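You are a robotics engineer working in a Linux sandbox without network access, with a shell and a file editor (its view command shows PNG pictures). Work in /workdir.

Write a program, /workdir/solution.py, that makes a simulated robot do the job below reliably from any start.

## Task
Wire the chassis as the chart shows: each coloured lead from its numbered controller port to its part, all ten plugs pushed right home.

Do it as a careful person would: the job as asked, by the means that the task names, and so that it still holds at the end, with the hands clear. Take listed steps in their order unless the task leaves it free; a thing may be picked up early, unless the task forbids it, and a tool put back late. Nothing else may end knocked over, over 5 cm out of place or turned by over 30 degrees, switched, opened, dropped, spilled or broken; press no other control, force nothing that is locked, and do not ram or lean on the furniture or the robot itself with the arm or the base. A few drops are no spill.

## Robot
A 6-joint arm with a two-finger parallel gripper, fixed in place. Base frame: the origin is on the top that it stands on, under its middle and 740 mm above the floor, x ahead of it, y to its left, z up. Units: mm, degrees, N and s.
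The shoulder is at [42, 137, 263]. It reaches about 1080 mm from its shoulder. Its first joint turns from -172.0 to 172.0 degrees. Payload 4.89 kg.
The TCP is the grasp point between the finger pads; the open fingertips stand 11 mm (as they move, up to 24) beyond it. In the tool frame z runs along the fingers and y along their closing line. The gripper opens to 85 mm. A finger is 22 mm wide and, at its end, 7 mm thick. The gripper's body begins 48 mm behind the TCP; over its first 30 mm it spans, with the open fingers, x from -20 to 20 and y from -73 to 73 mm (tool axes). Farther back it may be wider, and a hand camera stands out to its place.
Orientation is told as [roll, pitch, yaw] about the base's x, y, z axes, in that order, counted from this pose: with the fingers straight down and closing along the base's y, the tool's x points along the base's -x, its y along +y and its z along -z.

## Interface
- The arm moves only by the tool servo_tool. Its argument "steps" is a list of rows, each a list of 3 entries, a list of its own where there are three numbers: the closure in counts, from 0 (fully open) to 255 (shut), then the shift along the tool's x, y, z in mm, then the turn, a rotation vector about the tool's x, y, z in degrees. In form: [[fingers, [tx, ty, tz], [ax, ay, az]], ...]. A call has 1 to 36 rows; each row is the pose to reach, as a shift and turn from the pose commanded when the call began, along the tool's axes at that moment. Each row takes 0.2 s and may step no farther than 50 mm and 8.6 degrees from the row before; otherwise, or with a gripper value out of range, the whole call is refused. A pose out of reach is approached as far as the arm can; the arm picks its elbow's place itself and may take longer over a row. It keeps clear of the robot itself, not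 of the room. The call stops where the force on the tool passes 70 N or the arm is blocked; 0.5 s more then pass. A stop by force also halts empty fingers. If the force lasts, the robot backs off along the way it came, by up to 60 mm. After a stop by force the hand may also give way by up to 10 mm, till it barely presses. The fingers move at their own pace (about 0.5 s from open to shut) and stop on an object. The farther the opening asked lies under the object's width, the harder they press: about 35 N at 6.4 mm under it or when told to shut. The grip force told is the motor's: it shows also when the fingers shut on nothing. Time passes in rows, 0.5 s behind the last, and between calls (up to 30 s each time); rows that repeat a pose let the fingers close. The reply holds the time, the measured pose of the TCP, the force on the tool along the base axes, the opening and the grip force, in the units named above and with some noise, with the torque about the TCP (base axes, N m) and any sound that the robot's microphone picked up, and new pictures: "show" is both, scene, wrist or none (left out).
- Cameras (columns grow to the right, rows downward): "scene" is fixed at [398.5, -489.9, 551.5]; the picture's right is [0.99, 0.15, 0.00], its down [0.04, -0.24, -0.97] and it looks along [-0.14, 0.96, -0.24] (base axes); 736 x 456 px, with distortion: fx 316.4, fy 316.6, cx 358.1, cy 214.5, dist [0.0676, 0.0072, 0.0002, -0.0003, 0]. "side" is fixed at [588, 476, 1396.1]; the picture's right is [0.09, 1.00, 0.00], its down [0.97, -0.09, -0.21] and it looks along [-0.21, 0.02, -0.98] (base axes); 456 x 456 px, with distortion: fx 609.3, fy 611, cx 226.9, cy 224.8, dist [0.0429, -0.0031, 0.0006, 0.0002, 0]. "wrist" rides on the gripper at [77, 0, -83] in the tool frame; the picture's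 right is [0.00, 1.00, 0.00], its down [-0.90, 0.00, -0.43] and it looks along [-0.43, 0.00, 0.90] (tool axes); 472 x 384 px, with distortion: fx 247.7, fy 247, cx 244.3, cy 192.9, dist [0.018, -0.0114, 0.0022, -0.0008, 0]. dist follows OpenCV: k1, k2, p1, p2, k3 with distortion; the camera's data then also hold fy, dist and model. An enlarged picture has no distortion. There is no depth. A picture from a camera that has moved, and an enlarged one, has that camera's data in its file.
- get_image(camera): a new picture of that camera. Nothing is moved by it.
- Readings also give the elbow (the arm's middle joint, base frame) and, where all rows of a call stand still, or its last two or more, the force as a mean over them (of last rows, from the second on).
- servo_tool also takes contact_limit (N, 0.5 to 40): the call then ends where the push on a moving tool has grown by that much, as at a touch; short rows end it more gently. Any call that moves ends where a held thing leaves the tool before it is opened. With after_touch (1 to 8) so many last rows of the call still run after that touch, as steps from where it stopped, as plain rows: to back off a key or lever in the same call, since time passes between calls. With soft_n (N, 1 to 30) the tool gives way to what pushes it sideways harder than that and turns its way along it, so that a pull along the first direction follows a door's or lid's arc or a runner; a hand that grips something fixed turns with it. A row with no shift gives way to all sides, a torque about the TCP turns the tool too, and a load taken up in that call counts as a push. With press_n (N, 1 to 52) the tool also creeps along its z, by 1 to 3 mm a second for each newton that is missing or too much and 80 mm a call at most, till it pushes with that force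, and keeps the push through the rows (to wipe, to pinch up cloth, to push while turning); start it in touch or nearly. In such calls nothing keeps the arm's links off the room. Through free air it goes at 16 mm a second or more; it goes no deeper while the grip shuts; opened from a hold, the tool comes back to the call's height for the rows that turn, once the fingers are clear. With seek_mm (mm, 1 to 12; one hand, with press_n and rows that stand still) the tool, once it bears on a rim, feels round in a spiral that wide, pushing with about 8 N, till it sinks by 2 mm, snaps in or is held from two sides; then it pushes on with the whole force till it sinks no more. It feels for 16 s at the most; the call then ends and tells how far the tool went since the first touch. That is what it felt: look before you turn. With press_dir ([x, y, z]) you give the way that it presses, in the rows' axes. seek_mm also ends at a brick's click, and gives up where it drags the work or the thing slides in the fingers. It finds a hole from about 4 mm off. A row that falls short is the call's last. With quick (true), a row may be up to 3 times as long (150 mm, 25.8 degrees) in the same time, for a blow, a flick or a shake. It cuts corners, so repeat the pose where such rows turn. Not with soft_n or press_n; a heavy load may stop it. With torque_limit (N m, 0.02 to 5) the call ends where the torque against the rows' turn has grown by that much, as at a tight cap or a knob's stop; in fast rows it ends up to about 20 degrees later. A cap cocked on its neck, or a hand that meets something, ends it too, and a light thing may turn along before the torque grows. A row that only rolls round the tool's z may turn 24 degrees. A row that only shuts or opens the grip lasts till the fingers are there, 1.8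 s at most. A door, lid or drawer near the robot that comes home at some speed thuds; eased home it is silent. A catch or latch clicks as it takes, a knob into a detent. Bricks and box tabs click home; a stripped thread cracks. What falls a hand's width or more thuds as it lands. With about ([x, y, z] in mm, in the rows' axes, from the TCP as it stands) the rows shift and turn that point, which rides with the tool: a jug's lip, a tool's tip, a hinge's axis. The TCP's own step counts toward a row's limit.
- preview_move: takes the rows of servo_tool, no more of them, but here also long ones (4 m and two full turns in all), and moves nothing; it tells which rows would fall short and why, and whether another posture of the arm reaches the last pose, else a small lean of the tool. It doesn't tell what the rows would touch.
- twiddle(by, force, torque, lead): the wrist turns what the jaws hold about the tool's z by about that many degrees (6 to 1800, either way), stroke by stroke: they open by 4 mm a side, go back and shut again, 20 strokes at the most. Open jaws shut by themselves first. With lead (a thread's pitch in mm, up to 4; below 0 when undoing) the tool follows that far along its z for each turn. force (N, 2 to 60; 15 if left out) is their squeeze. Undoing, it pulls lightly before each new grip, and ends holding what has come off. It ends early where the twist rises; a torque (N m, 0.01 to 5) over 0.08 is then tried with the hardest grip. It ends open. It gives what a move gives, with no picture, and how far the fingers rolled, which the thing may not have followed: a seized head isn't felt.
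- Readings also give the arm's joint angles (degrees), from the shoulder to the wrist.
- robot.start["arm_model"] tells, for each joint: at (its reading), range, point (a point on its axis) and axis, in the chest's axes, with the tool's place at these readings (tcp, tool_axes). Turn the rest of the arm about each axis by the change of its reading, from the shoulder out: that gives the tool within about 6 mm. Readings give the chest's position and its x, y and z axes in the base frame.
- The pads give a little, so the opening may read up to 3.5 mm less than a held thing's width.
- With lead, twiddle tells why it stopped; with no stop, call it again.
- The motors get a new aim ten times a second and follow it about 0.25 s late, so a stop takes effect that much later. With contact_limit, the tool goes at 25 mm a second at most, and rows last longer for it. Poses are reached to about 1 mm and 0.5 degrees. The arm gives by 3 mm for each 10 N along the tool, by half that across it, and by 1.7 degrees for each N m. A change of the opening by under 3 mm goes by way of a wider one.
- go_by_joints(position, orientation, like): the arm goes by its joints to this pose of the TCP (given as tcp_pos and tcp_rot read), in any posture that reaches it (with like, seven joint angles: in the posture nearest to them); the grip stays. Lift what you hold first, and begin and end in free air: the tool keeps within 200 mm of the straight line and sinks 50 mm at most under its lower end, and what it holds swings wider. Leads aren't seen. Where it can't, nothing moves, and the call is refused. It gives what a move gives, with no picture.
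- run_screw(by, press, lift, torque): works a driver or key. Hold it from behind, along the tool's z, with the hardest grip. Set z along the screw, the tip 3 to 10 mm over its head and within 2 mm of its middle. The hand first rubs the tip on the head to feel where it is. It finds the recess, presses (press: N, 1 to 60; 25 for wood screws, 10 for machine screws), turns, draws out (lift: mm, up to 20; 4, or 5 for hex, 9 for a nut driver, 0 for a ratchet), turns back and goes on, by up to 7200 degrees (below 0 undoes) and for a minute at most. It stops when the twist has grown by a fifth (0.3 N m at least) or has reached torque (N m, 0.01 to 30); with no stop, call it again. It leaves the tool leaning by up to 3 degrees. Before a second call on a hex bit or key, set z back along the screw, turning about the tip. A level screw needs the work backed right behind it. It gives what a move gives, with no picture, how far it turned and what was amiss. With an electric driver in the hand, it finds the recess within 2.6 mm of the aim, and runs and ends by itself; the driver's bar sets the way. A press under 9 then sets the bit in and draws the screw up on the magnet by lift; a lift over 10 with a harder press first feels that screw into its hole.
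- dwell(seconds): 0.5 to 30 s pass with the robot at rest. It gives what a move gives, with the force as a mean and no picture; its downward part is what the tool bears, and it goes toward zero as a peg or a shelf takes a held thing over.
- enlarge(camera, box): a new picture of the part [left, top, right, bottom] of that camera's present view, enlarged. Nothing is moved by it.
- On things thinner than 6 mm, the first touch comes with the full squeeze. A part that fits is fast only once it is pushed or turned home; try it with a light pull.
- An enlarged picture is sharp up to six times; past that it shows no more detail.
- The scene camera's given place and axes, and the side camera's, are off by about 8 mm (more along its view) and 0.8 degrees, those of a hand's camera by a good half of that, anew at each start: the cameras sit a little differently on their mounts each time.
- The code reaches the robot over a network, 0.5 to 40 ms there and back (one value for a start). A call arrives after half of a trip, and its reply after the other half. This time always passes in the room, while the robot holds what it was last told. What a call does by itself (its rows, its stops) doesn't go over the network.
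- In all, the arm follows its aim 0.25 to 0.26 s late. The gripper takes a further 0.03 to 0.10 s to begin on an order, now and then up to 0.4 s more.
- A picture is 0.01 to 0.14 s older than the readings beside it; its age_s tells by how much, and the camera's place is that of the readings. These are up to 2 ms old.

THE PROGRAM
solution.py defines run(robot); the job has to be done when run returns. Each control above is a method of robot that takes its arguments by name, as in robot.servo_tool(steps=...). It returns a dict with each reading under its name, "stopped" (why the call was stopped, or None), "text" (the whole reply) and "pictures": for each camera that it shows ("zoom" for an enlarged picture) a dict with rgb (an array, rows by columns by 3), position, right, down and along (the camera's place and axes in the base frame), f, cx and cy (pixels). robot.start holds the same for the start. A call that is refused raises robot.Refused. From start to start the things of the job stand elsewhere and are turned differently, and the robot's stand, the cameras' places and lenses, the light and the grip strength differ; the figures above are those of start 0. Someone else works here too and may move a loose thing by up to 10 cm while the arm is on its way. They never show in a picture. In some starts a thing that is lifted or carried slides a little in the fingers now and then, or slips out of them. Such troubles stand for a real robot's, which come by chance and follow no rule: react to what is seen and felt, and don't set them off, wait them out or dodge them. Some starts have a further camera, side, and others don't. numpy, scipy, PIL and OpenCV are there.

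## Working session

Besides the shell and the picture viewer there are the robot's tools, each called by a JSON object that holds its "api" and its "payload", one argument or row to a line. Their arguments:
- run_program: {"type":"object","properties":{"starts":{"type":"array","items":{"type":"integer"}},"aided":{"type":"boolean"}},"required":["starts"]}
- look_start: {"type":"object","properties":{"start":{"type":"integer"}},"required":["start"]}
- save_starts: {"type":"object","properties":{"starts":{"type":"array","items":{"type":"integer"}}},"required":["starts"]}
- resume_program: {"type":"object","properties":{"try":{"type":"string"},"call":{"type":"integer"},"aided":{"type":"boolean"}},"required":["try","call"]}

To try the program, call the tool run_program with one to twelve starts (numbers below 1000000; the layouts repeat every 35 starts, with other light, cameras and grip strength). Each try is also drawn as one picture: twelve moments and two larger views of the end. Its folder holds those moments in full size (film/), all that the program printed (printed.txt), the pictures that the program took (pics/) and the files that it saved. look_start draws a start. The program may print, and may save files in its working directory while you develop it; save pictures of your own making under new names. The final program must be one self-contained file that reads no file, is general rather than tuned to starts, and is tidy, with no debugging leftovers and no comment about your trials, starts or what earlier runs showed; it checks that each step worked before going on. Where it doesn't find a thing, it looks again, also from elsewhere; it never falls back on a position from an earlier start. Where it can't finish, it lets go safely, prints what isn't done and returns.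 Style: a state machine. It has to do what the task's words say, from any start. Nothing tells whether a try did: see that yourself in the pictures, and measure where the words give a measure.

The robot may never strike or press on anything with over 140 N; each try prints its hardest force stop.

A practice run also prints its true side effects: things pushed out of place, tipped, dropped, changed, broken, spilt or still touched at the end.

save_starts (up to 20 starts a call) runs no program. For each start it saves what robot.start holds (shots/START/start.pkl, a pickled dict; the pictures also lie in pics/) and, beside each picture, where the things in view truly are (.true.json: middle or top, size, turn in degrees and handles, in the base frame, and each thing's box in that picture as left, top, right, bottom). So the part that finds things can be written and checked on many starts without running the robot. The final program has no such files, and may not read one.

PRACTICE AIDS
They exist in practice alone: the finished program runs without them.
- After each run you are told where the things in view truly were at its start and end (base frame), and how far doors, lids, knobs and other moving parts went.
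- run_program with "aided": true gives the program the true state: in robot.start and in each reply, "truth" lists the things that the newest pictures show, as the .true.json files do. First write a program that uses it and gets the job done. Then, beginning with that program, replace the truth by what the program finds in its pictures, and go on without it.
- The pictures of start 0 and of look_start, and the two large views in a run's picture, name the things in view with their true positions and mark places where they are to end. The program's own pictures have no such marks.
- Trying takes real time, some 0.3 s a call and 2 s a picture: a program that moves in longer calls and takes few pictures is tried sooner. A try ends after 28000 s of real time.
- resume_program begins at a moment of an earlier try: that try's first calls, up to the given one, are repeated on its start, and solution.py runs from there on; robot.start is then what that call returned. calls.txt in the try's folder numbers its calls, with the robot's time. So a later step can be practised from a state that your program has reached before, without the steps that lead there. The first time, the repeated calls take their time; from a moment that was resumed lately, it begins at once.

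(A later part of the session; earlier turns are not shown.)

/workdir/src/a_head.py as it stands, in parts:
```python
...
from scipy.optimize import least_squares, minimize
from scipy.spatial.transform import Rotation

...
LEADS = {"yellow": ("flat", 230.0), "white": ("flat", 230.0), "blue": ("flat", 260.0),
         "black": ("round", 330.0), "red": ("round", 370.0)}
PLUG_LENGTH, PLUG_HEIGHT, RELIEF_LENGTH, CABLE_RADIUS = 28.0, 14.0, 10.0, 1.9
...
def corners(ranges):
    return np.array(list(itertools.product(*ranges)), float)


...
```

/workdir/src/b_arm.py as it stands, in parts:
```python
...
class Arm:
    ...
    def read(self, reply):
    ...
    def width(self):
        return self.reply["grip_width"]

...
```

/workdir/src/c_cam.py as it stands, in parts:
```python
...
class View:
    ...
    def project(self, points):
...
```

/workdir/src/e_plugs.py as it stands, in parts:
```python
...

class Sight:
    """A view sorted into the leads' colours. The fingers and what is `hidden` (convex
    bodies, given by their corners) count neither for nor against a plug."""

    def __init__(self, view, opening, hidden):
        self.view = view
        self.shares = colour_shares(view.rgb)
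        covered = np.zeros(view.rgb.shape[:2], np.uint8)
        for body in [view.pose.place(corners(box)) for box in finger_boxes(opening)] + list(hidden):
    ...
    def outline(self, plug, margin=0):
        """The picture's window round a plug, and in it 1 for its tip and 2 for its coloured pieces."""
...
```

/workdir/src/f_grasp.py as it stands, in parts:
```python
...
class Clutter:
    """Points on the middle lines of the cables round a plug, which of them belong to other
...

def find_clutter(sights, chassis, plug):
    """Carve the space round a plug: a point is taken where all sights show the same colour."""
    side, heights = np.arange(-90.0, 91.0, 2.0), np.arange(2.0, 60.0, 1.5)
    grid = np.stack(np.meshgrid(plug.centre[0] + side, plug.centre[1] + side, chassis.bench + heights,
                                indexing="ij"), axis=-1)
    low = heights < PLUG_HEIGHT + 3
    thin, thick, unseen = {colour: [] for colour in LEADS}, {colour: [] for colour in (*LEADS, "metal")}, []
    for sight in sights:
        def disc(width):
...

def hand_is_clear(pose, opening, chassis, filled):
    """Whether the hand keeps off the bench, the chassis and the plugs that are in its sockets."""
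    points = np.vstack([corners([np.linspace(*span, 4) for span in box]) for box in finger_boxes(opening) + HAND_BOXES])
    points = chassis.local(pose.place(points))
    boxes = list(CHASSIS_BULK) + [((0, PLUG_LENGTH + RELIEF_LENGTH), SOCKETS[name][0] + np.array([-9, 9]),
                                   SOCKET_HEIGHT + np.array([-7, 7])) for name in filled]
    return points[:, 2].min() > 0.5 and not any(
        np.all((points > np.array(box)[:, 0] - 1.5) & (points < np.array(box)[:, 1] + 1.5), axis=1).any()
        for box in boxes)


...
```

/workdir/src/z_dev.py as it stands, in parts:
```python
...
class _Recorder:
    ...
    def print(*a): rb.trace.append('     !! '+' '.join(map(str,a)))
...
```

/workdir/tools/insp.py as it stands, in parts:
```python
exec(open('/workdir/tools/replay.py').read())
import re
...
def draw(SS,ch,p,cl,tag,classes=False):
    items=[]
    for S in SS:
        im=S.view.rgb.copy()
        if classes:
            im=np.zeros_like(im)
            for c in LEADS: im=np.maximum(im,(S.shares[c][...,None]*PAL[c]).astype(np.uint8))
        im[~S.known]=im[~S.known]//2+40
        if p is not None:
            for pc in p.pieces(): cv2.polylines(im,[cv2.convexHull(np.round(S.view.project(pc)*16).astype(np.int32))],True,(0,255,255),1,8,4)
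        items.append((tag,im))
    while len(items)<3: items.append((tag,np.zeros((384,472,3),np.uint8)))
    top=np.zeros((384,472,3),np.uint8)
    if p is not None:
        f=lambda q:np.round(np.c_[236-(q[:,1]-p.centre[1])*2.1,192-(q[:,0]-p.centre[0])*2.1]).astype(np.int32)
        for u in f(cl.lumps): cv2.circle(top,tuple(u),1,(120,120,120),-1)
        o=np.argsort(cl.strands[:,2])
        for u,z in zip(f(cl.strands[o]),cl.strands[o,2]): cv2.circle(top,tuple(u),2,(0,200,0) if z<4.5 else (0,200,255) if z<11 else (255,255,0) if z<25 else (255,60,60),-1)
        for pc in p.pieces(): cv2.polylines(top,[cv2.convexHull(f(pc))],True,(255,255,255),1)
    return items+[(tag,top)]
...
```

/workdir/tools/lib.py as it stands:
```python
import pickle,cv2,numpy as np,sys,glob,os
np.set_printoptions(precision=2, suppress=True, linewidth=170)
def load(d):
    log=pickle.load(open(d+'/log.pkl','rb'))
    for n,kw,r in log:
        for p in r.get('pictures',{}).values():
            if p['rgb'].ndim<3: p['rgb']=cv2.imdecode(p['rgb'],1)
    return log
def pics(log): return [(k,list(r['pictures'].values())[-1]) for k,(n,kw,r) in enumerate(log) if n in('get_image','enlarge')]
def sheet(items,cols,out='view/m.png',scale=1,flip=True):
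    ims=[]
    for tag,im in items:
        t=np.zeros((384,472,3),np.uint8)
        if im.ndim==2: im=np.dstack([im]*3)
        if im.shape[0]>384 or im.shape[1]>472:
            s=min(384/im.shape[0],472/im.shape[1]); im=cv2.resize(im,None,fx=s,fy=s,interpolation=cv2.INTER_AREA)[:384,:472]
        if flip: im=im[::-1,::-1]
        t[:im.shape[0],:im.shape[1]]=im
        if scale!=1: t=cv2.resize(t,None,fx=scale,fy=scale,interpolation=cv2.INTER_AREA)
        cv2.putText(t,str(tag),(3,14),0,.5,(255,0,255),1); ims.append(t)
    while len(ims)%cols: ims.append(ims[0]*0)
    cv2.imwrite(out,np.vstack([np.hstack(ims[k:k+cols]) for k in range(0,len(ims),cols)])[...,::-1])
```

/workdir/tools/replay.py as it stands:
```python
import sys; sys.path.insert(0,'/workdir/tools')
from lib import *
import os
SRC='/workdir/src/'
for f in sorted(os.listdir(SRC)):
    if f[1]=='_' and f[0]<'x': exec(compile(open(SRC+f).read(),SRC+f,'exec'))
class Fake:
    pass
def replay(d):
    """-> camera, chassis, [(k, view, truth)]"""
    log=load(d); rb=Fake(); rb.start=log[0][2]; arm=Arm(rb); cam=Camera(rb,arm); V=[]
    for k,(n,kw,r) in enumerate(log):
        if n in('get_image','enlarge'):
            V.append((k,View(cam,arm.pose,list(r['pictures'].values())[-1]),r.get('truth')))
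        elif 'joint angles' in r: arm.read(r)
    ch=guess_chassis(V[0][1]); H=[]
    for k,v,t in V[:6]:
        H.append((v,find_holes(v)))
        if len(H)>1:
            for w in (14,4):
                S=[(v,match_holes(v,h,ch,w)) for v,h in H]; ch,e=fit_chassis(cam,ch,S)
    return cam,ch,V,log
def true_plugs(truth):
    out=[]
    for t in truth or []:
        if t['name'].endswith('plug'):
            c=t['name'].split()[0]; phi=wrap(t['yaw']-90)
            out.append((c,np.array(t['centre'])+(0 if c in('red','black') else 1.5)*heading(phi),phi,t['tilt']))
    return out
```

```bash
cd /workdir && python - <<'EOF'
s=open('src/f_grasp.py').read()
a=s.index('def find_clutter'); b=s.index('def hand_is_clear')
new='''def middle_lines(share, scale):
    """The pixels on the middle lines of the cables in a colour's share. `scale` is pixels to the mm."""
    sigma = 1.2 * scale
    smooth = cv2.GaussianBlur(share, (0, 0), sigma)
    gy, gx = np.gradient(smooth)
    (gxy, gxx), gyy = np.gradient(gx), np.gradient(gy, axis=0)
    bend = (gxx + gyy - np.hypot(gxx - gyy, 2 * gxy)) / 2
    across = np.arctan2(-2 * gxy, gyy - gxx) / 2
    slope = gx * np.cos(across) + gy * np.sin(across)
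    return (smooth > 0.3) & (bend * sigma ** 2 < -0.11) & (np.abs(slope) < -0.6 * bend)


def trace_strands(sights, lines, bench):
    """Lift each sight's middle lines into space, to the height at which the other sights agree."""
    heights = bench + np.arange(CABLE_RADIUS - 0.75, 66, 0.75)
    gaps = [cv2.distanceTransform((~line).astype(np.uint8), cv2.DIST_L2, 5) for line in lines]
    strands = [np.zeros((0, 3))]
    for sight, line in zip(sights, lines):
        pixels = np.argwhere(line)[::2, ::-1]
        if not len(pixels):
            continue
        rays, place = sight.view.rays(pixels), sight.view.place
        points = place + rays[:, None] * ((heights - place[2]) / np.minimum(rays[:, 2:], -0.1))[..., None]
        misfit = np.zeros(points.shape[:2])
        for other, gap in zip(sights, gaps):
            if other is not sight:
                at = other.view.project(points)
                hidden = ~sample(other.known, at, False) | (sample(other.others, at, 0) > 0.5)
                apart = sample(gap, at, 99) / other.scale(points)
                misfit += np.minimum(apart, np.where(hidden, 1.2, 2.0)) ** 2 / (len(sights) - 1)
        flat = points[:, 0, :2]
        weights = np.exp(-0.5 * (cdist(flat, flat) / 3.0) ** 2)
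        misfit = weights @ misfit / weights.sum(axis=1, keepdims=True)
        rows, best = np.arange(len(points)), (misfit + 0.004 * heights).argmin(axis=1)
        strands.append(points[rows, best][(misfit[rows, best] < 1.1) & (weights.sum(axis=1) > 3.5)])
    return np.vstack(strands)


def find_clutter(sights, chassis, plug):
    """The cables and the other plugs round a plug."""
    side = np.arange(-90.0, 91.0, 3.0)
    grid = plug.centre * [1, 1, 0] + corners([side, side, chassis.bench + np.array([4.0, 8.0, 12.0])])
    lines, thick = {colour: [] for colour in LEADS}, {colour: [] for colour in (*LEADS, "metal")}
    for sight in sights:
        scale = sight.scale(plug.centre)

        def disc(width):
            return cv2.getStructuringElement(cv2.MORPH_ELLIPSE, (int(width * scale) | 1,) * 2)

        own = np.zeros(sight.known.shape, np.uint8)
        window, marks = sight.outline(plug)
        own[window] = marks > 0
        own = cv2.dilate(own, disc(4)) > 0
        for colour in thick:
            share = sight.shares[colour] * sight.known * ~(own & (colour in (plug.colour, "metal")))
            solid = cv2.morphologyEx((share > 0.5).astype(np.uint8), cv2.MORPH_OPEN, disc(4.5 if colour == "metal" else 8))
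            thick[colour].append(sample(solid, sight.view.project(grid), 0))
            if colour in lines:
                lines[colour].append(middle_lines(share, scale) & (solid == 0))

    strands = {colour: trace_strands(sights, lines[colour], chassis.bench) for colour in LEADS}
    foreign = np.concatenate([np.full(len(points), colour != plug.colour) for colour, points in strands.items()])
    strands = np.vstack(list(strands.values()))
    x, y, z = ((strands - plug.centre) @ plug.axes).T
    apart = (np.abs(x + 2) > PLUG_LENGTH / 2 + 14) | (np.abs(y) > 7) | (np.abs(z) > 4.6)
    lumps = np.any([np.all(solid, axis=0) for solid in thick.values()], axis=0)
    return Clutter(strands[apart], foreign[apart], grid[lumps])


'''
s=s[:a]+new+s[b:]
open('src/f_grasp.py','w').write(s)
s=open('src/e_plugs.py').read()
s=s.replace('''class Sight:''','''def sample(image, pixels, outside):
    """An image's values at these pixels."""
    columns, rows = np.moveaxis(np.round(pixels).astype(int), -1, 0)
    inside = (rows >= 0) & (rows < image.shape[0]) & (columns >= 0) & (columns < image.shape[1])
    return np.where(inside, image[rows * inside, columns * inside], outside)


class Sight:''')
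open('src/e_plugs.py','w').write(s)
s=open('src/a_head.py').read()
s=s.replace('from scipy.spatial.transform','from scipy.spatial.distance import cdist\nfrom scipy.spatial.transform')
open('src/a_head.py','w').write(s)
s=open('tools/insp.py').read()
s=s.replace("cv2.circle(top,tuple(u),2,","cv2.circle(top,tuple(u),1,")
open('tools/insp.py','w').write(s)
EOF
time python tools/insp.py 012_start0:130 012_start0:611 012_start0:225 012_start0:280
```

```text
012_start0:130 black [370.79 463.96   7.6 ] -74 0 -9 ((15, 1.8, 0), True) over 0 []
012_start0:611 black [398.34 495.13   7.3 ] -80 0 -5 ((15, 1.8, 0), True) over 0 []
012_start0:225 white [334.6  213.49   7.04] 12 0 0 ((15, 4.8, -36), False) over 188 [[32.0, -11.0, 14.0], [31.0, -11.0, 14.0], [31.0, -11.0, 14.0]]
012_start0:280 white [398.33 446.98   6.94] 100 0 0 ((15, 1.8, -12), True) over 0 []
real	0m13.270s
user	0m13.767s
sys	0m0.564s
```

View /workdir/view/m.png

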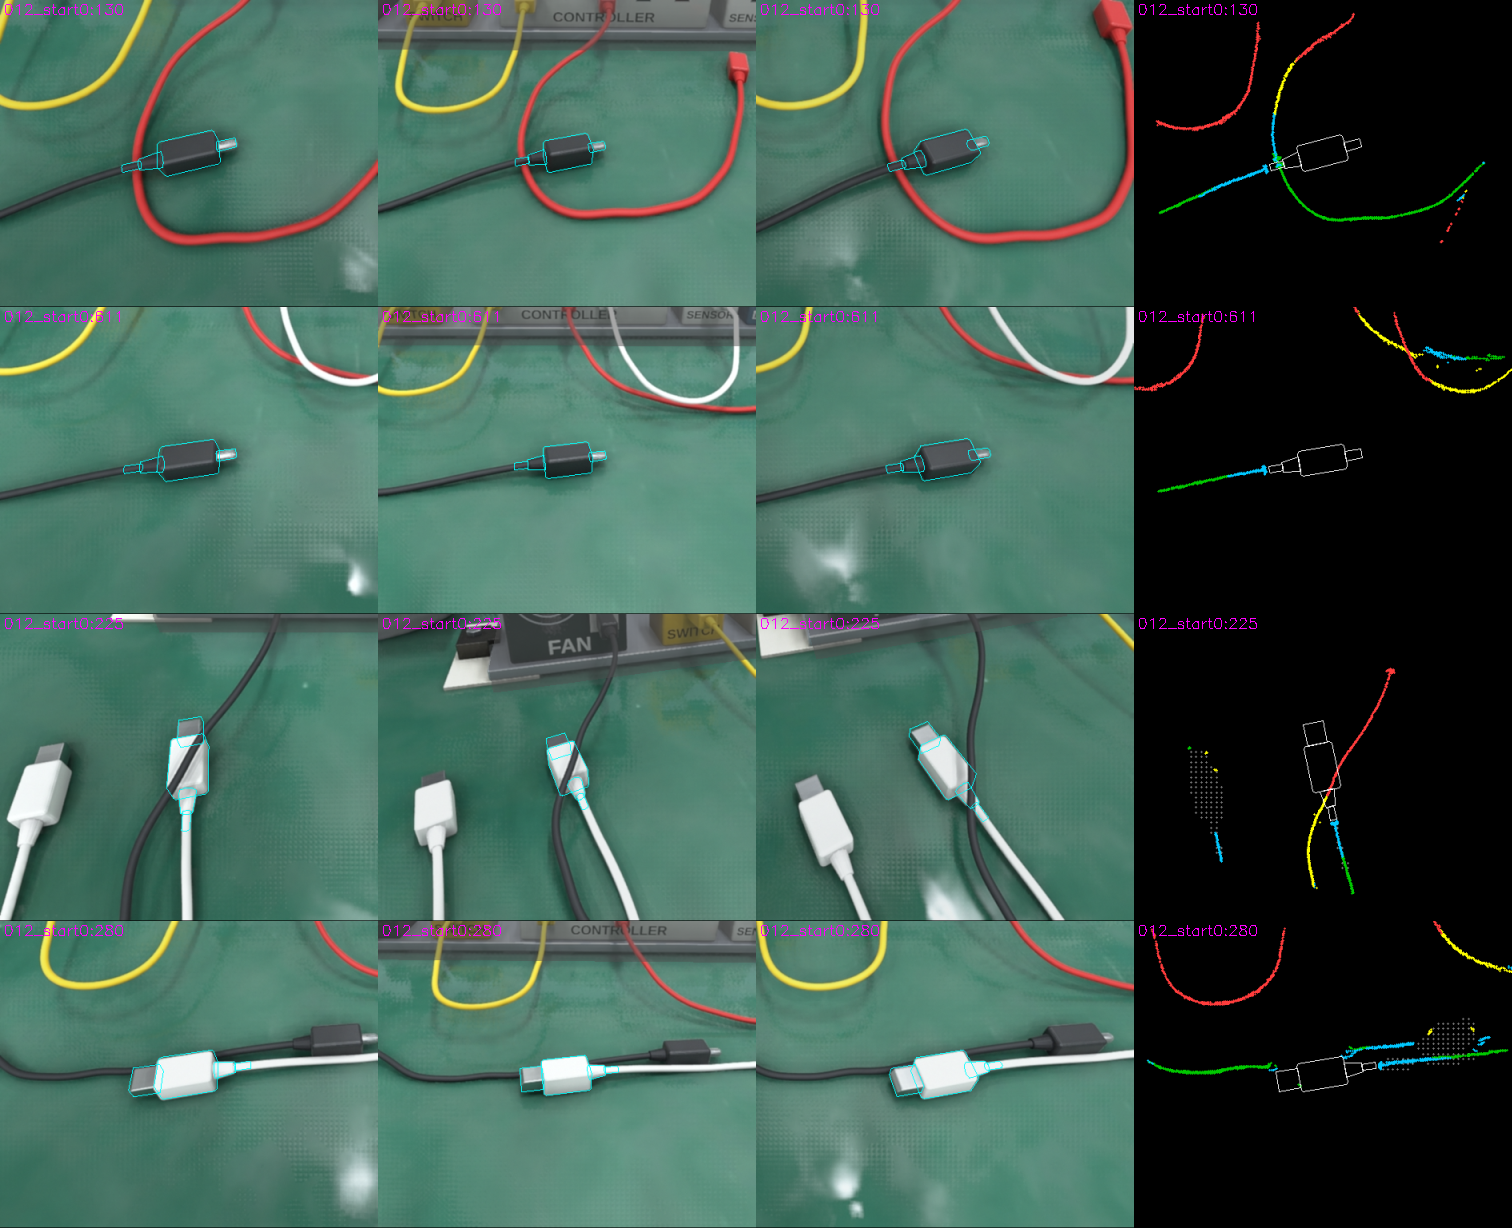

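```bash
cd /workdir && python tools/insp.py 012_start13:107 012_start13:227 012_start13:273 012_start13:360 012_start13:470 012_start13:542
```

```text
012_start13:107 yellow [319.27 554.93   6.73] -79 0 1 ((15, 1.8, 0), False) over 44 [[-16.0, 6.0, 5.0], [-16.0, 6.0, 5.0], [-15.0, 6.0, 5.0]]
012_start13:227 blue [312.81 776.89   6.68] -63 0 0 ((15, 1.8, 0), True) over 0 []
012_start13:273 red [283.06 477.95   7.56] 37 -3 1 ((15, 1.8, 0), False) over 49 [[-18.0, -9.0, 39.0], [-18.0, -9.0, 39.0], [-19.0, -9.0, 39.0]]
012_start13:360 white [391.18 445.92   9.95] 100 -9 -10 ((35, 4.8, 0), False) over 8 [[38.0, 2.0, 23.0], [3.0, 7.0, 8.0], [22.0, -9.0, 29.0]]
012_start13:470 red [290.28 439.92   6.83] 16 1 0 ((35, 1.8, 50), False) over 154 [[29.0, -10.0, 24.0], [28.0, -9.0, 25.0], [28.0, -9.0, 25.0]]
012_start13:542 red [336.   653.67   6.78] -38 0 -1 ((-25, 1.8, 0), False) over 105 [[31.0, 9.0, 14.0], [30.0, 9.0, 14.0], [31.0, 9.0, 14.0]]
```

View /workdir/view/m.png

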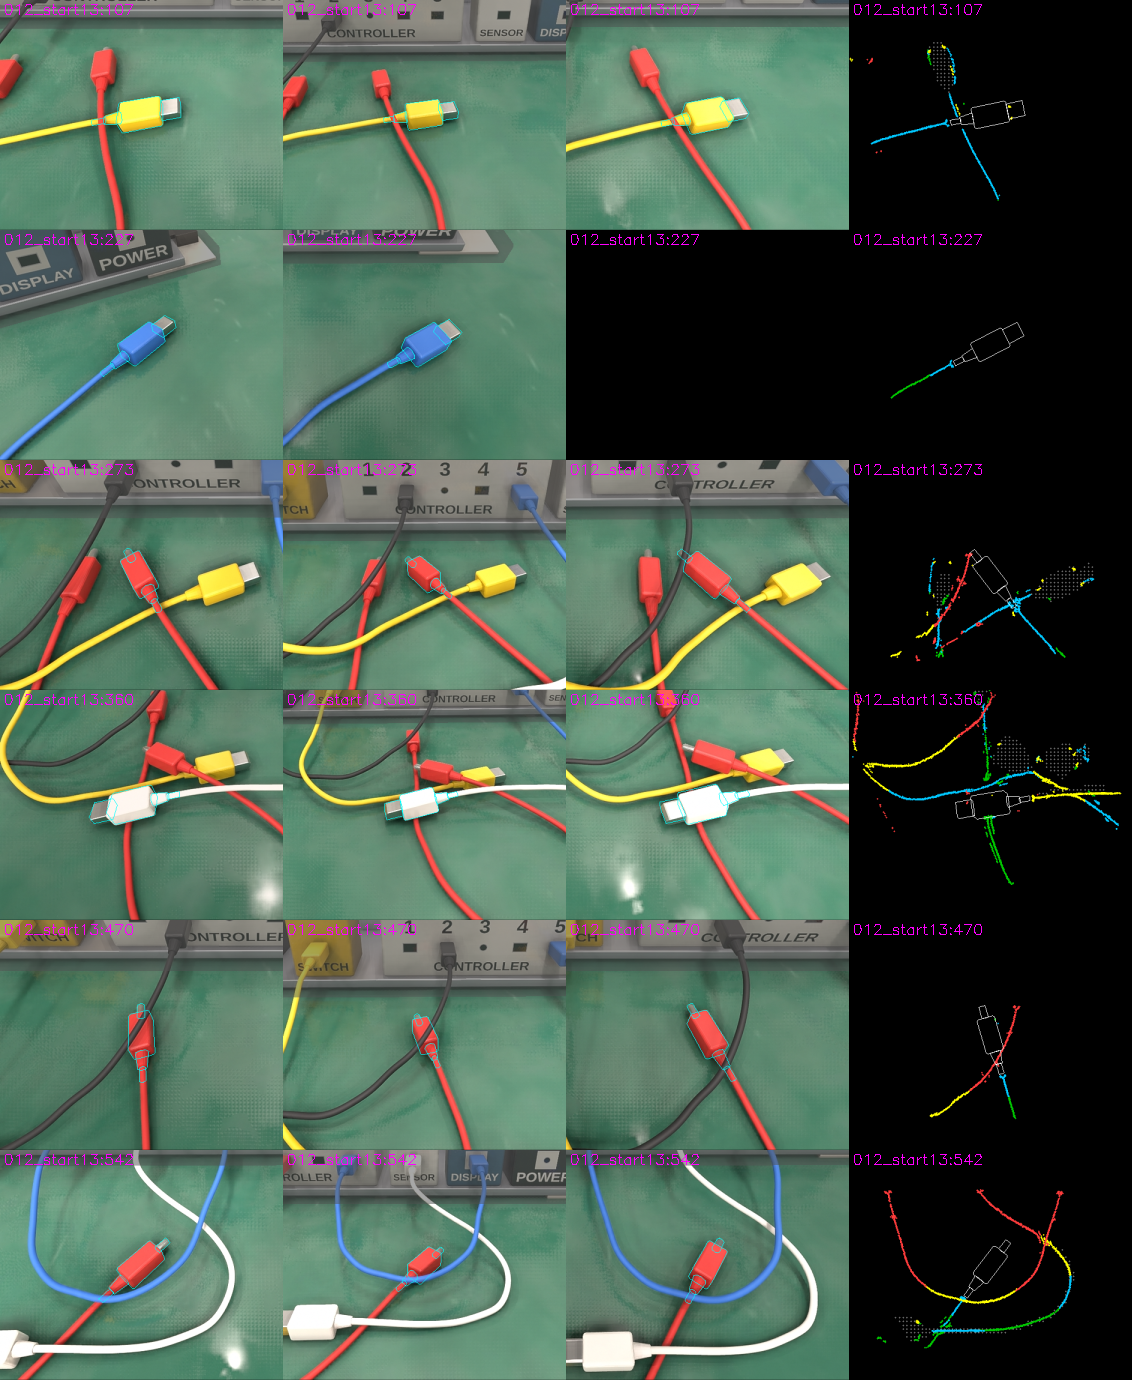

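```bash
cd /workdir && cat > tools/tr.py <<'EOF'
import sys,re
"""compact trace: one line per attempt"""
for d in sys.argv[1:]:
    print('==',d); cur=''
    for l in open('runs/'+d+'/trace.txt'):
        l=l.rstrip()
        m=re.match(r'\s*(\d+) t=(\d+) (\w+)->(\w+) cpu=\d+(.*)',l)
        if not m: cur+=' '+re.sub(r'!! \w+ plug for \w+:','!!',l.strip()); continue
        k,t,a,b,rest=m.groups()
        if a in('locate','read'): continue
        if a=='survey':
            if cur: print(cur)
            cur=f't{t}'; last=rest
            if b!='inspect': cur+=' ->'+b
            continue
        if a=='inspect':
            rest=rest or last
            rest=re.sub(r'\s+',' ',re.sub(r'(\d)\.\d?','\\1',rest.split(' true')[0].split('|')[0]))+(rest[rest.index('|'):] if '|' in rest else '')
            cur+=f' #{k}{rest}'; continue
        if a=='insert' and b=='survey': cur+=' IN'+('' if 'snap' in rest else '(no snap)')+(' LEANT' if 'LEANT' in rest else ''); continue
        if a=='carry' and not rest: continue
        cur+=f' {a}'+re.sub(r'\s+',' ',re.sub(r'(\d)\.\d?(?=[ \]])','\\1',rest))
    print(cur)
EOF
python tools/tr.py 012_start1 012_start17 | cut -c1-200
```

```text
== 012_start1
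t27 #21 SENSOR white [352 245 7] y8 p-2 r4| flip=0 (8, 1.8, 0) open=25 free=1 take w=16.8 IN
t102 #61 4 white [411 419 9 ] y110 p-3 r-18| flip=1 (-8, 1.8, -12) open=27 free=0 take w=17.3 uncover
t136 #85 4 white [350 468 8] y85 p-1 r-18| flip=1 (15, 4.8, 0) open=27 free=0 !! the fingers met something take w=33 [95 8: F [352 476 35]]
t166 #104 4 white [355 467 6] y81 p-1 r0| flip=1 (-25, 4.8, -36) open=24 free=0 take w=17.1 uncover
t204 #126 FAN black [286 511 7 ] y63 p0 r95| flip=1 (25, 1.8, -12) open=22 free=1 take w=14.1 IN
t267 #155 2 black [294 545 6] y-56 p0 r-1| flip=0 (15, 1.8, 0) open=21 free=1 take w=13.8 IN
t330 #193 SWITCH yellow [339 665 6] y20 p0 r-0| flip=0 (15, 1.8, 0) open=24 free=0 take w=17.3 uncover
t376 #225 SWITCH yellow [365 692 6] y16 p0 r-0| flip=0 (15, 1.8, 0) open=24 free=0 take w=17.0 uncover
t419 #255 SWITCH yellow [369 657 6] y30 p-0 r-0| flip=0 (15, 1.8, 0) open=24 free=0 take w=16.8 uncover
t465 #287 POWER red [282 591 6] y1 p0 r-0| flip=0 (15, 1.8, 0) open=21 free=1 take w=14.0 IN
t517 !! the fingers can't get at it #315 3 red [243 444 6] y46 p0 r0
t534 !! the fingers can't get at it #327 3 red [243 444 6] y46 p1 r0
t550 !! the fingers can't get at it #339 3 red [243 444 6] y46 p1 r91
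t566 !! not there at a close look #351 5 blue [385 755 6] y13 p0 r0
t588 !! not there at a close look #369 5 blue [385 756 6] y13 p0 r0
t610 !! not there at a close look #387 5 blue [385 755 6] y13 p0 r0
t632 !! the fingers can't get at it #405 3 red [243 444 6] y46 p0 r0
t662 #427 4 white [297 445 27] y69 p-6 r35| flip=1 (15, 1.8, -12) open=28 free=0 take w=17.1 uncover
t714 !! not there at a close look #461 DISPLAY blue [380 831 6] y2 p0 r0
t736 !! not there at a close look #479 DISPLAY blue [380 831 6] y1 p0 r0
t757 !! not there at a close look #497 DISPLAY blue [380 831 6] y1 p0 r0
t780 #515 SWITCH yellow [351 686 6] y21 p0 r0| flip=0 (25, 1.8, 0) open=24 free=0 take w=16.9 uncover
t825 #547 4 white [276 521 7 ] y39 p-2 r1| flip=0 (15, 1.8, -12) open=24 free=1 take w=17 [557 5: F [273 516 25]] !! it slipped out of the fingers carry [562 5: the held thing left the tool [281 524 8
t871 #581 SWITCH yellow [404 660 6] y43 p-0 r-0| flip=1 (15, 1.8, 0) open=24 free=0 take w=16.8 uncover
t922 #613 4 white [269 519 6] y35 p-1 r2| flip=0 (15, 1.8, 0) open=24 free=1 take w=17.2 IN
t965 !! not there at a close look #642 5 blue [385 757 6] y13 p0 r0
t988 !! the fingers can't get at it #660 3 red [243 445 6] y46 p0 r1
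t1018 !! not there at a close look #682 DISPLAY blue [380 832 6] y6 p0 r0
t1040 !! not there at a close look #700 5 blue [386 757 6] y13 p0 r0
t1061 !! the fingers can't get at it #718 3 red [243 445 6] y46 p1 r0
t1090 !! not there at a close look #740 DISPLAY blue [380 832 6] y7 p0 r0
t1111 #758 SWITCH yellow [373 684 6] y24 p0 r0| flip=0 (15, 1.8, 0) open=24 free=0 take w=17.0 uncover
t1155 !! not there at a close look #790 5 blue [386 756 6] y13 p0 r0
t1176 !! not there at a close look #808 DISPLAY blue [380 832 6] y6 p0 r0
t1197 !! the fingers can't get at it #826 3 red [243 445 6] y47 p1 r-0
t1226 #848 SWITCH yellow [401 680 6] y34 p0 r0| flip=0 (15, 1.8, 0) open=24 free=0 take w=17.2 uncover
t1272 #880 1 yellow [322 729 6] y19 p0 r0| flip=0 (25, 1.8, 12) open=24 free=0 take w=17.2 uncover
t1319 #913 1 yellow [393 704 6] y19 p1 r-0| flip=0 (15, 1.8, 0) open=24 free=0 take w=17.1 uncover
t1364 #945 1 yellow [424 717 6] y13 p-0 r1| flip=0 (15, 1.8, 0) open=24 free=1 take w=16.6 IN
t1418 !! not there at a close look #972 5 blue [385 757 6] y11 p0 r0
t1426 #980 SWITCH yellow [352 465 6] y-114 p-0 r1| flip=0 (-8, 1.8, 0) open=24 free=0 take w=16.5 uncover
t1461 !! the fingers can't get at it #1002 3 red [242 445 6] y45 p0 r0
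t1476 !! not there at a close look #1014 DISPLAY blue [380 832 6] y6 p0 r0
t1483 !! not there at a close look #1022 5 blue [385 757 6] y12 p0 r0
t1505 #1040 SWITCH yellow [374 463 6] y-125 p0 r1| flip=0 (15, 1.8, 0) open=24 free=0 take w=17.5 uncover
t1553 !! the fingers can't get at it #1072 3 red [243 445 6] y45 p1 r-0
t1581 !! not there at a close look #1094 DISPLAY blue [380 832 6] y7 p0 r0
t1601 !! not there at a close look #1112 5 blue [385 757 6] y12 p0 r0
t1622 !! not there at a close look #1130 DISPLAY blue [381 833 6] y5 p0 r0
t1642 #1148 SWITCH yellow [384 450 6] y-135 p0 r0| flip=0 (15, 1.8, 0) open=24 free=0 take w=17.1 uncover
t1691 !! the fingers can't get at it #1180 3 red [243 445 7 ] y46 p2 r0
t1720 ->check check !! Not done: yellow plug in SWITCH, red plug in 3, blue plug in 5, blue plug in DISPLAY finish
== 012_start17
t28 #21 SWITCH yellow [291 657 6] y31 p1 r0| flip=0 (15, 1.8, 0) open=24 free=0 take w=17.2 uncover
t60 #43 SENSOR white [342 298 6] y15 p-0 r0| flip=1 (25, 4.8, 12) open=24 free=0 take w=16.7 uncover
t98 #66 SENSOR white [315 320 6] y11 p0 r1| flip=0 (15, 1.8, 0) open=24 free=1 take w=16.8 IN
t151 #92 4 white [379 434 7 ] y76 p-0 r-0| flip=1 (15, 1.8, -12) open=24 free=0 take w=16.7 uncover
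t188 #115 4 white [350 483 7] y74 p-0 r1| flip=1 (15, 1.8, 0) open=24 free=0 take w=17.3 uncover
t223 #135 4 white [317 495 6] y59 p-0 r-0| flip=1 (15, 1.8, 0) open=24 free=1 take w=17.0 IN
t282 #163 FAN black [300 335 6] y14 p-0 r1| flip=0 (15, 1.8, 0) open=21 free=1 take w=13.9 IN
t331 #190 2 black [243 390 6] y0 p1 r-0| flip=0 (15, 1.8, 0) open=21 free=1 take w=13.9 IN
t386 #215 SWITCH yellow [302 693 6] y14 p0 r-0| flip=0 (15, 1.8, 0) open=24 free=0 take w=17.2 uncover
t419 #237 SWITCH yellow [343 661 6] y41 p-0 r-1| flip=0 (15, 1.8, 0) open=24 free=0 take w=16.6 uncover
t452 #259 POWER red [256 584 7 ] y16 p2 r0| flip=0 (15, 1.8, 0) open=21 free=1 take w=14.0 IN
t505 !! the fingers can't get at it #286 3 red [266 438 6] y60 p0 r1
t521 !! the fingers can't get at it #298 3 red [266 437 7 ] y60 p-0 r1
t538 !! the fingers can't get at it #310 3 red [266 438 6] y60 p0 r1
t554 #322 5 blue [285 786 6] y0 p1 r0| flip=0 (35, 1.8, 12) open=24 free=0 take w=16.7 uncover
t585 #342 5 blue [285 786 6] y1 p0 r1| flip=0 (35, 1.8, 12) open=24 free=0 take w=17.1 uncover
t616 #363 5 blue [285 787 6] y1 p0 r-0| flip=0 (35, 1.8, 12) open=24 free=0 take w=17.3 uncover
t649 !! the fingers can't get at it #384 3 red [266 438 6] y60 p-0 r0
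t665 #396 SWITCH yellow [310 680 6] y25 p-0 r-1| flip=0 (15, 1.8, 0) open=24 free=0 take w=17.0 uncover
t698 #418 5 blue [288 790 6] y14 p0 r1| flip=0 (15, 1.8, 24) open=24 free=0 take w=17.1 uncover
t729 #438 1 yellow [274 718 7] y40 p0 r2| flip=0 (15, 1.8, 0) open=24 free=1 take w=17.0 IN
t788 #465 SWITCH yellow [328 499 8] y-84 p-1 r90| flip=0 (15, 1.8, 0) open=21 free=1 take w=14.1 tip_over
t827 !! not there at a close look #486 DISPLAY blue [287 868 6] y6 p0 r0
t836 !! not there at a close look #494 DISPLAY blue [287 868 6] y11 p0 r0
t859 !! not there at a close look #512 DISPLAY blue [287 868 6] y7 p0 r0
t884 #530 3 red [292 524 6] y45 p-0 r1| flip=1 (25, 1.8, 0) open=21 free=0 take w=13.8 uncover [541 6: F [333 524 31 ]]
t931 !! not there at a close look #560 5 blue [293 825 6] y-0 p0 r0
t952 #578 SWITCH yellow [361 506 9] y-70 p4 r89| flip=0 (8, 1.8, 0) open=21 free=0 take w=14.3 uncover
t998 #609 3 red [298 526 7 ] y30 p0 r0| flip=0 (15, 1.8, 0) open=21 free=0 take w=13.9 uncover [622 6: F [339 516 30]] [624 7: F [345 520 81]]
t1046 !! not there at a close look #644 DISPLAY blue [287 868 6] y10 p0 r0
t1068 !! not there at a close look #662 DISPLAY blue [294 824 6] y1 p0 r0
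t1091 !! not there at a close look #680 DISPLAY blue [294 824 6] y0 p0 r0
t1113 #698 SWITCH yellow [386 485 8] y-80 p-0 r89| flip=0 (15, 1.8, 12) open=21 free=0 take w=13.9 uncover
t1161 #730 3 red [284 511 7] y13 p0 r-1| flip=0 (25, 1.8, 0) open=21 free=0 take w=14 [741 4: F [296 514 30]] uncover [744 5: F [316 506 33 ]]
t1206 #763 SWITCH yellow [417 495 10] y-91 p-1 r117| flip=0 (25, 1.8, 0) open=26 free=0 take w=14.1 uncover
t1253 #794 3 red [294 500 9] y32 p12 r1| flip=0 (8, 1.8, -24) open=21 free=0 take w=14.0 uncover
t1301 #828 SWITCH yellow [386 505 8] y-86 p1 r88| flip=0 (15, 4.8, 0) open=21 free=0 take w=13.8 uncover
t1348 #857 3 red [330 483 8] y54 p0 r-19| flip=1 (15, 1.8, 0) open=24 free=0 take w=14.1 uncover
t1396 #887 SWITCH yellow [427 467 9] y-101 p-3 r10| flip=0 (35, 1.8, 0) open=26 free=0 take w=13.8 uncover [899 7: F [386 467 33]]
t1443 #918 3 red [364 490 9] y76 p-1 r-35| flip=1 (15, 4.8, -36) open=22 free=0 take w=14.2 uncover [930 5: F [386 515 36]]
t1490 ->check check !! Not done: yellow plug in SWITCH, red plug in 3, blue plug in 5, blue plug in DISPLAY finish
```

```bash
cd /workdir && python - <<'EOF'
exec(open('tools/replay.py').read())
cam,ch,V,log=replay('runs/012_start17')
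items=[]
for k,v,t in V:
    if 455<k<490 or 574<k<586:
        print(k,[(x['centre'],x['yaw'],x['tilt']) for x in t if x['name']=='yellow plug'])
        items.append((k,v.rgb))
for k in range(471,481):
    n,kw,r=log[k]; print(k,n,r['time'],r['tcp_pos'],r['tcp_rot'],r['force'],r['grip_width'],r['stopped'])
sheet(items[:12],4,scale=.75)
EOF
```

```text
460 [([328.0, 502.0, 9.0], -31.0, 90), ([228.0, 426.0, 49.0], 90.0, 88)]
462 [([328.0, 502.0, 9.0], -31.0, 90), ([228.0, 426.0, 49.0], 90.0, 88)]
464 [([328.0, 502.0, 9.0], -31.0, 90), ([228.0, 426.0, 49.0], 90.0, 88)]
466 [([328.0, 502.0, 9.0], -31.0, 90), ([228.0, 426.0, 49.0], 90.0, 88)]
468 [([328.0, 502.0, 9.0], -31.0, 90), ([228.0, 426.0, 49.0], 90.0, 88)]
470 [([328.0, 502.0, 9.0], -31.0, 90), ([228.0, 426.0, 49.0], 90.0, 88)]
481 [([339.0, 523.0, 11.0], -56.0, 101), ([228.0, 426.0, 49.0], 90.0, 88)]
483 [([339.0, 523.0, 11.0], -56.0, 101), ([228.0, 426.0, 49.0], 90.0, 88)]
485 [([339.0, 523.0, 11.0], -56.0, 101), ([228.0, 426.0, 49.0], 90.0, 88)]
487 [([339.0, 523.0, 11.0], -56.0, 101), ([228.0, 426.0, 49.0], 90.0, 88)]
489 [([339.0, 523.0, 11.0], -56.0, 101), ([228.0, 426.0, 49.0], 90.0, 88)]
575 [([362.0, 509.0, 11.0], -76.0, 101), ([228.0, 426.0, 49.0], 90.0, 88)]
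577 [([362.0, 509.0, 11.0], -76.0, 101), ([228.0, 426.0, 49.0], 90.0, 88)]
579 [([362.0, 509.0, 11.0], -76.0, 101), ([228.0, 426.0, 49.0], 90.0, 88)]
581 [([362.0, 509.0, 11.0], -76.0, 101), ([228.0, 426.0, 49.0], 90.0, 88)]
583 [([362.0, 509.0, 11.0], -76.0, 101), ([228.0, 426.0, 49.0], 90.0, 88)]
471 servo_tool 798.2 [331.1, 478.2, 86.2] [0.0, -14.4, 95.7] [0.2, -0.1, 0.3] 20.9 None
472 servo_tool 799.1 [330.6, 477.5, 85.6] [0.0, -14.5, 95.8] [0.1, -0.3, 0.6] 20.9 None
473 servo_tool 799.9 [330.0, 478.5, 85.7] [0.0, -14.4, 95.8] [0.1, -0.3, 0.0] 20.9 None
474 servo_tool 802.6 [328.4, 492.1, 31.4] [0.0, -14.4, 95.8] [-0.7, -0.4, -1.1] 20.9 None
475 servo_tool 803.8 [328.4, 492.9, 27.8] [0.0, -14.5, 95.8] [0.2, -0.7, 0.9] 20.9 None
476 servo_tool 805.1 [328.5, 492.8, 27.9] [0.0, -14.5, 95.8] [-0.2, -0.4, -0.2] 14.1 None
477 servo_tool 813.3 [362.3, 484.0, 40.4] [-56.0, -8.7, -167.6] [0.7, -0.3, -0.2] 14.1 None
478 servo_tool 814.6 [362.3, 484.0, 40.5] [-56.0, -8.7, -167.6] [0.4, 0.3, 0.2] 20.1 None
479 servo_tool 818.2 [369.2, 463.5, 105.4] [-56.0, -8.7, -167.6] [0.9, 0.9, -0.3] 20.1 None
480 servo_tool 820.9 [414.3, 277.6, 199.6] [-0.4, -15.1, 176.9] [-0.9, -0.1, -0.2] 85.0 None
```

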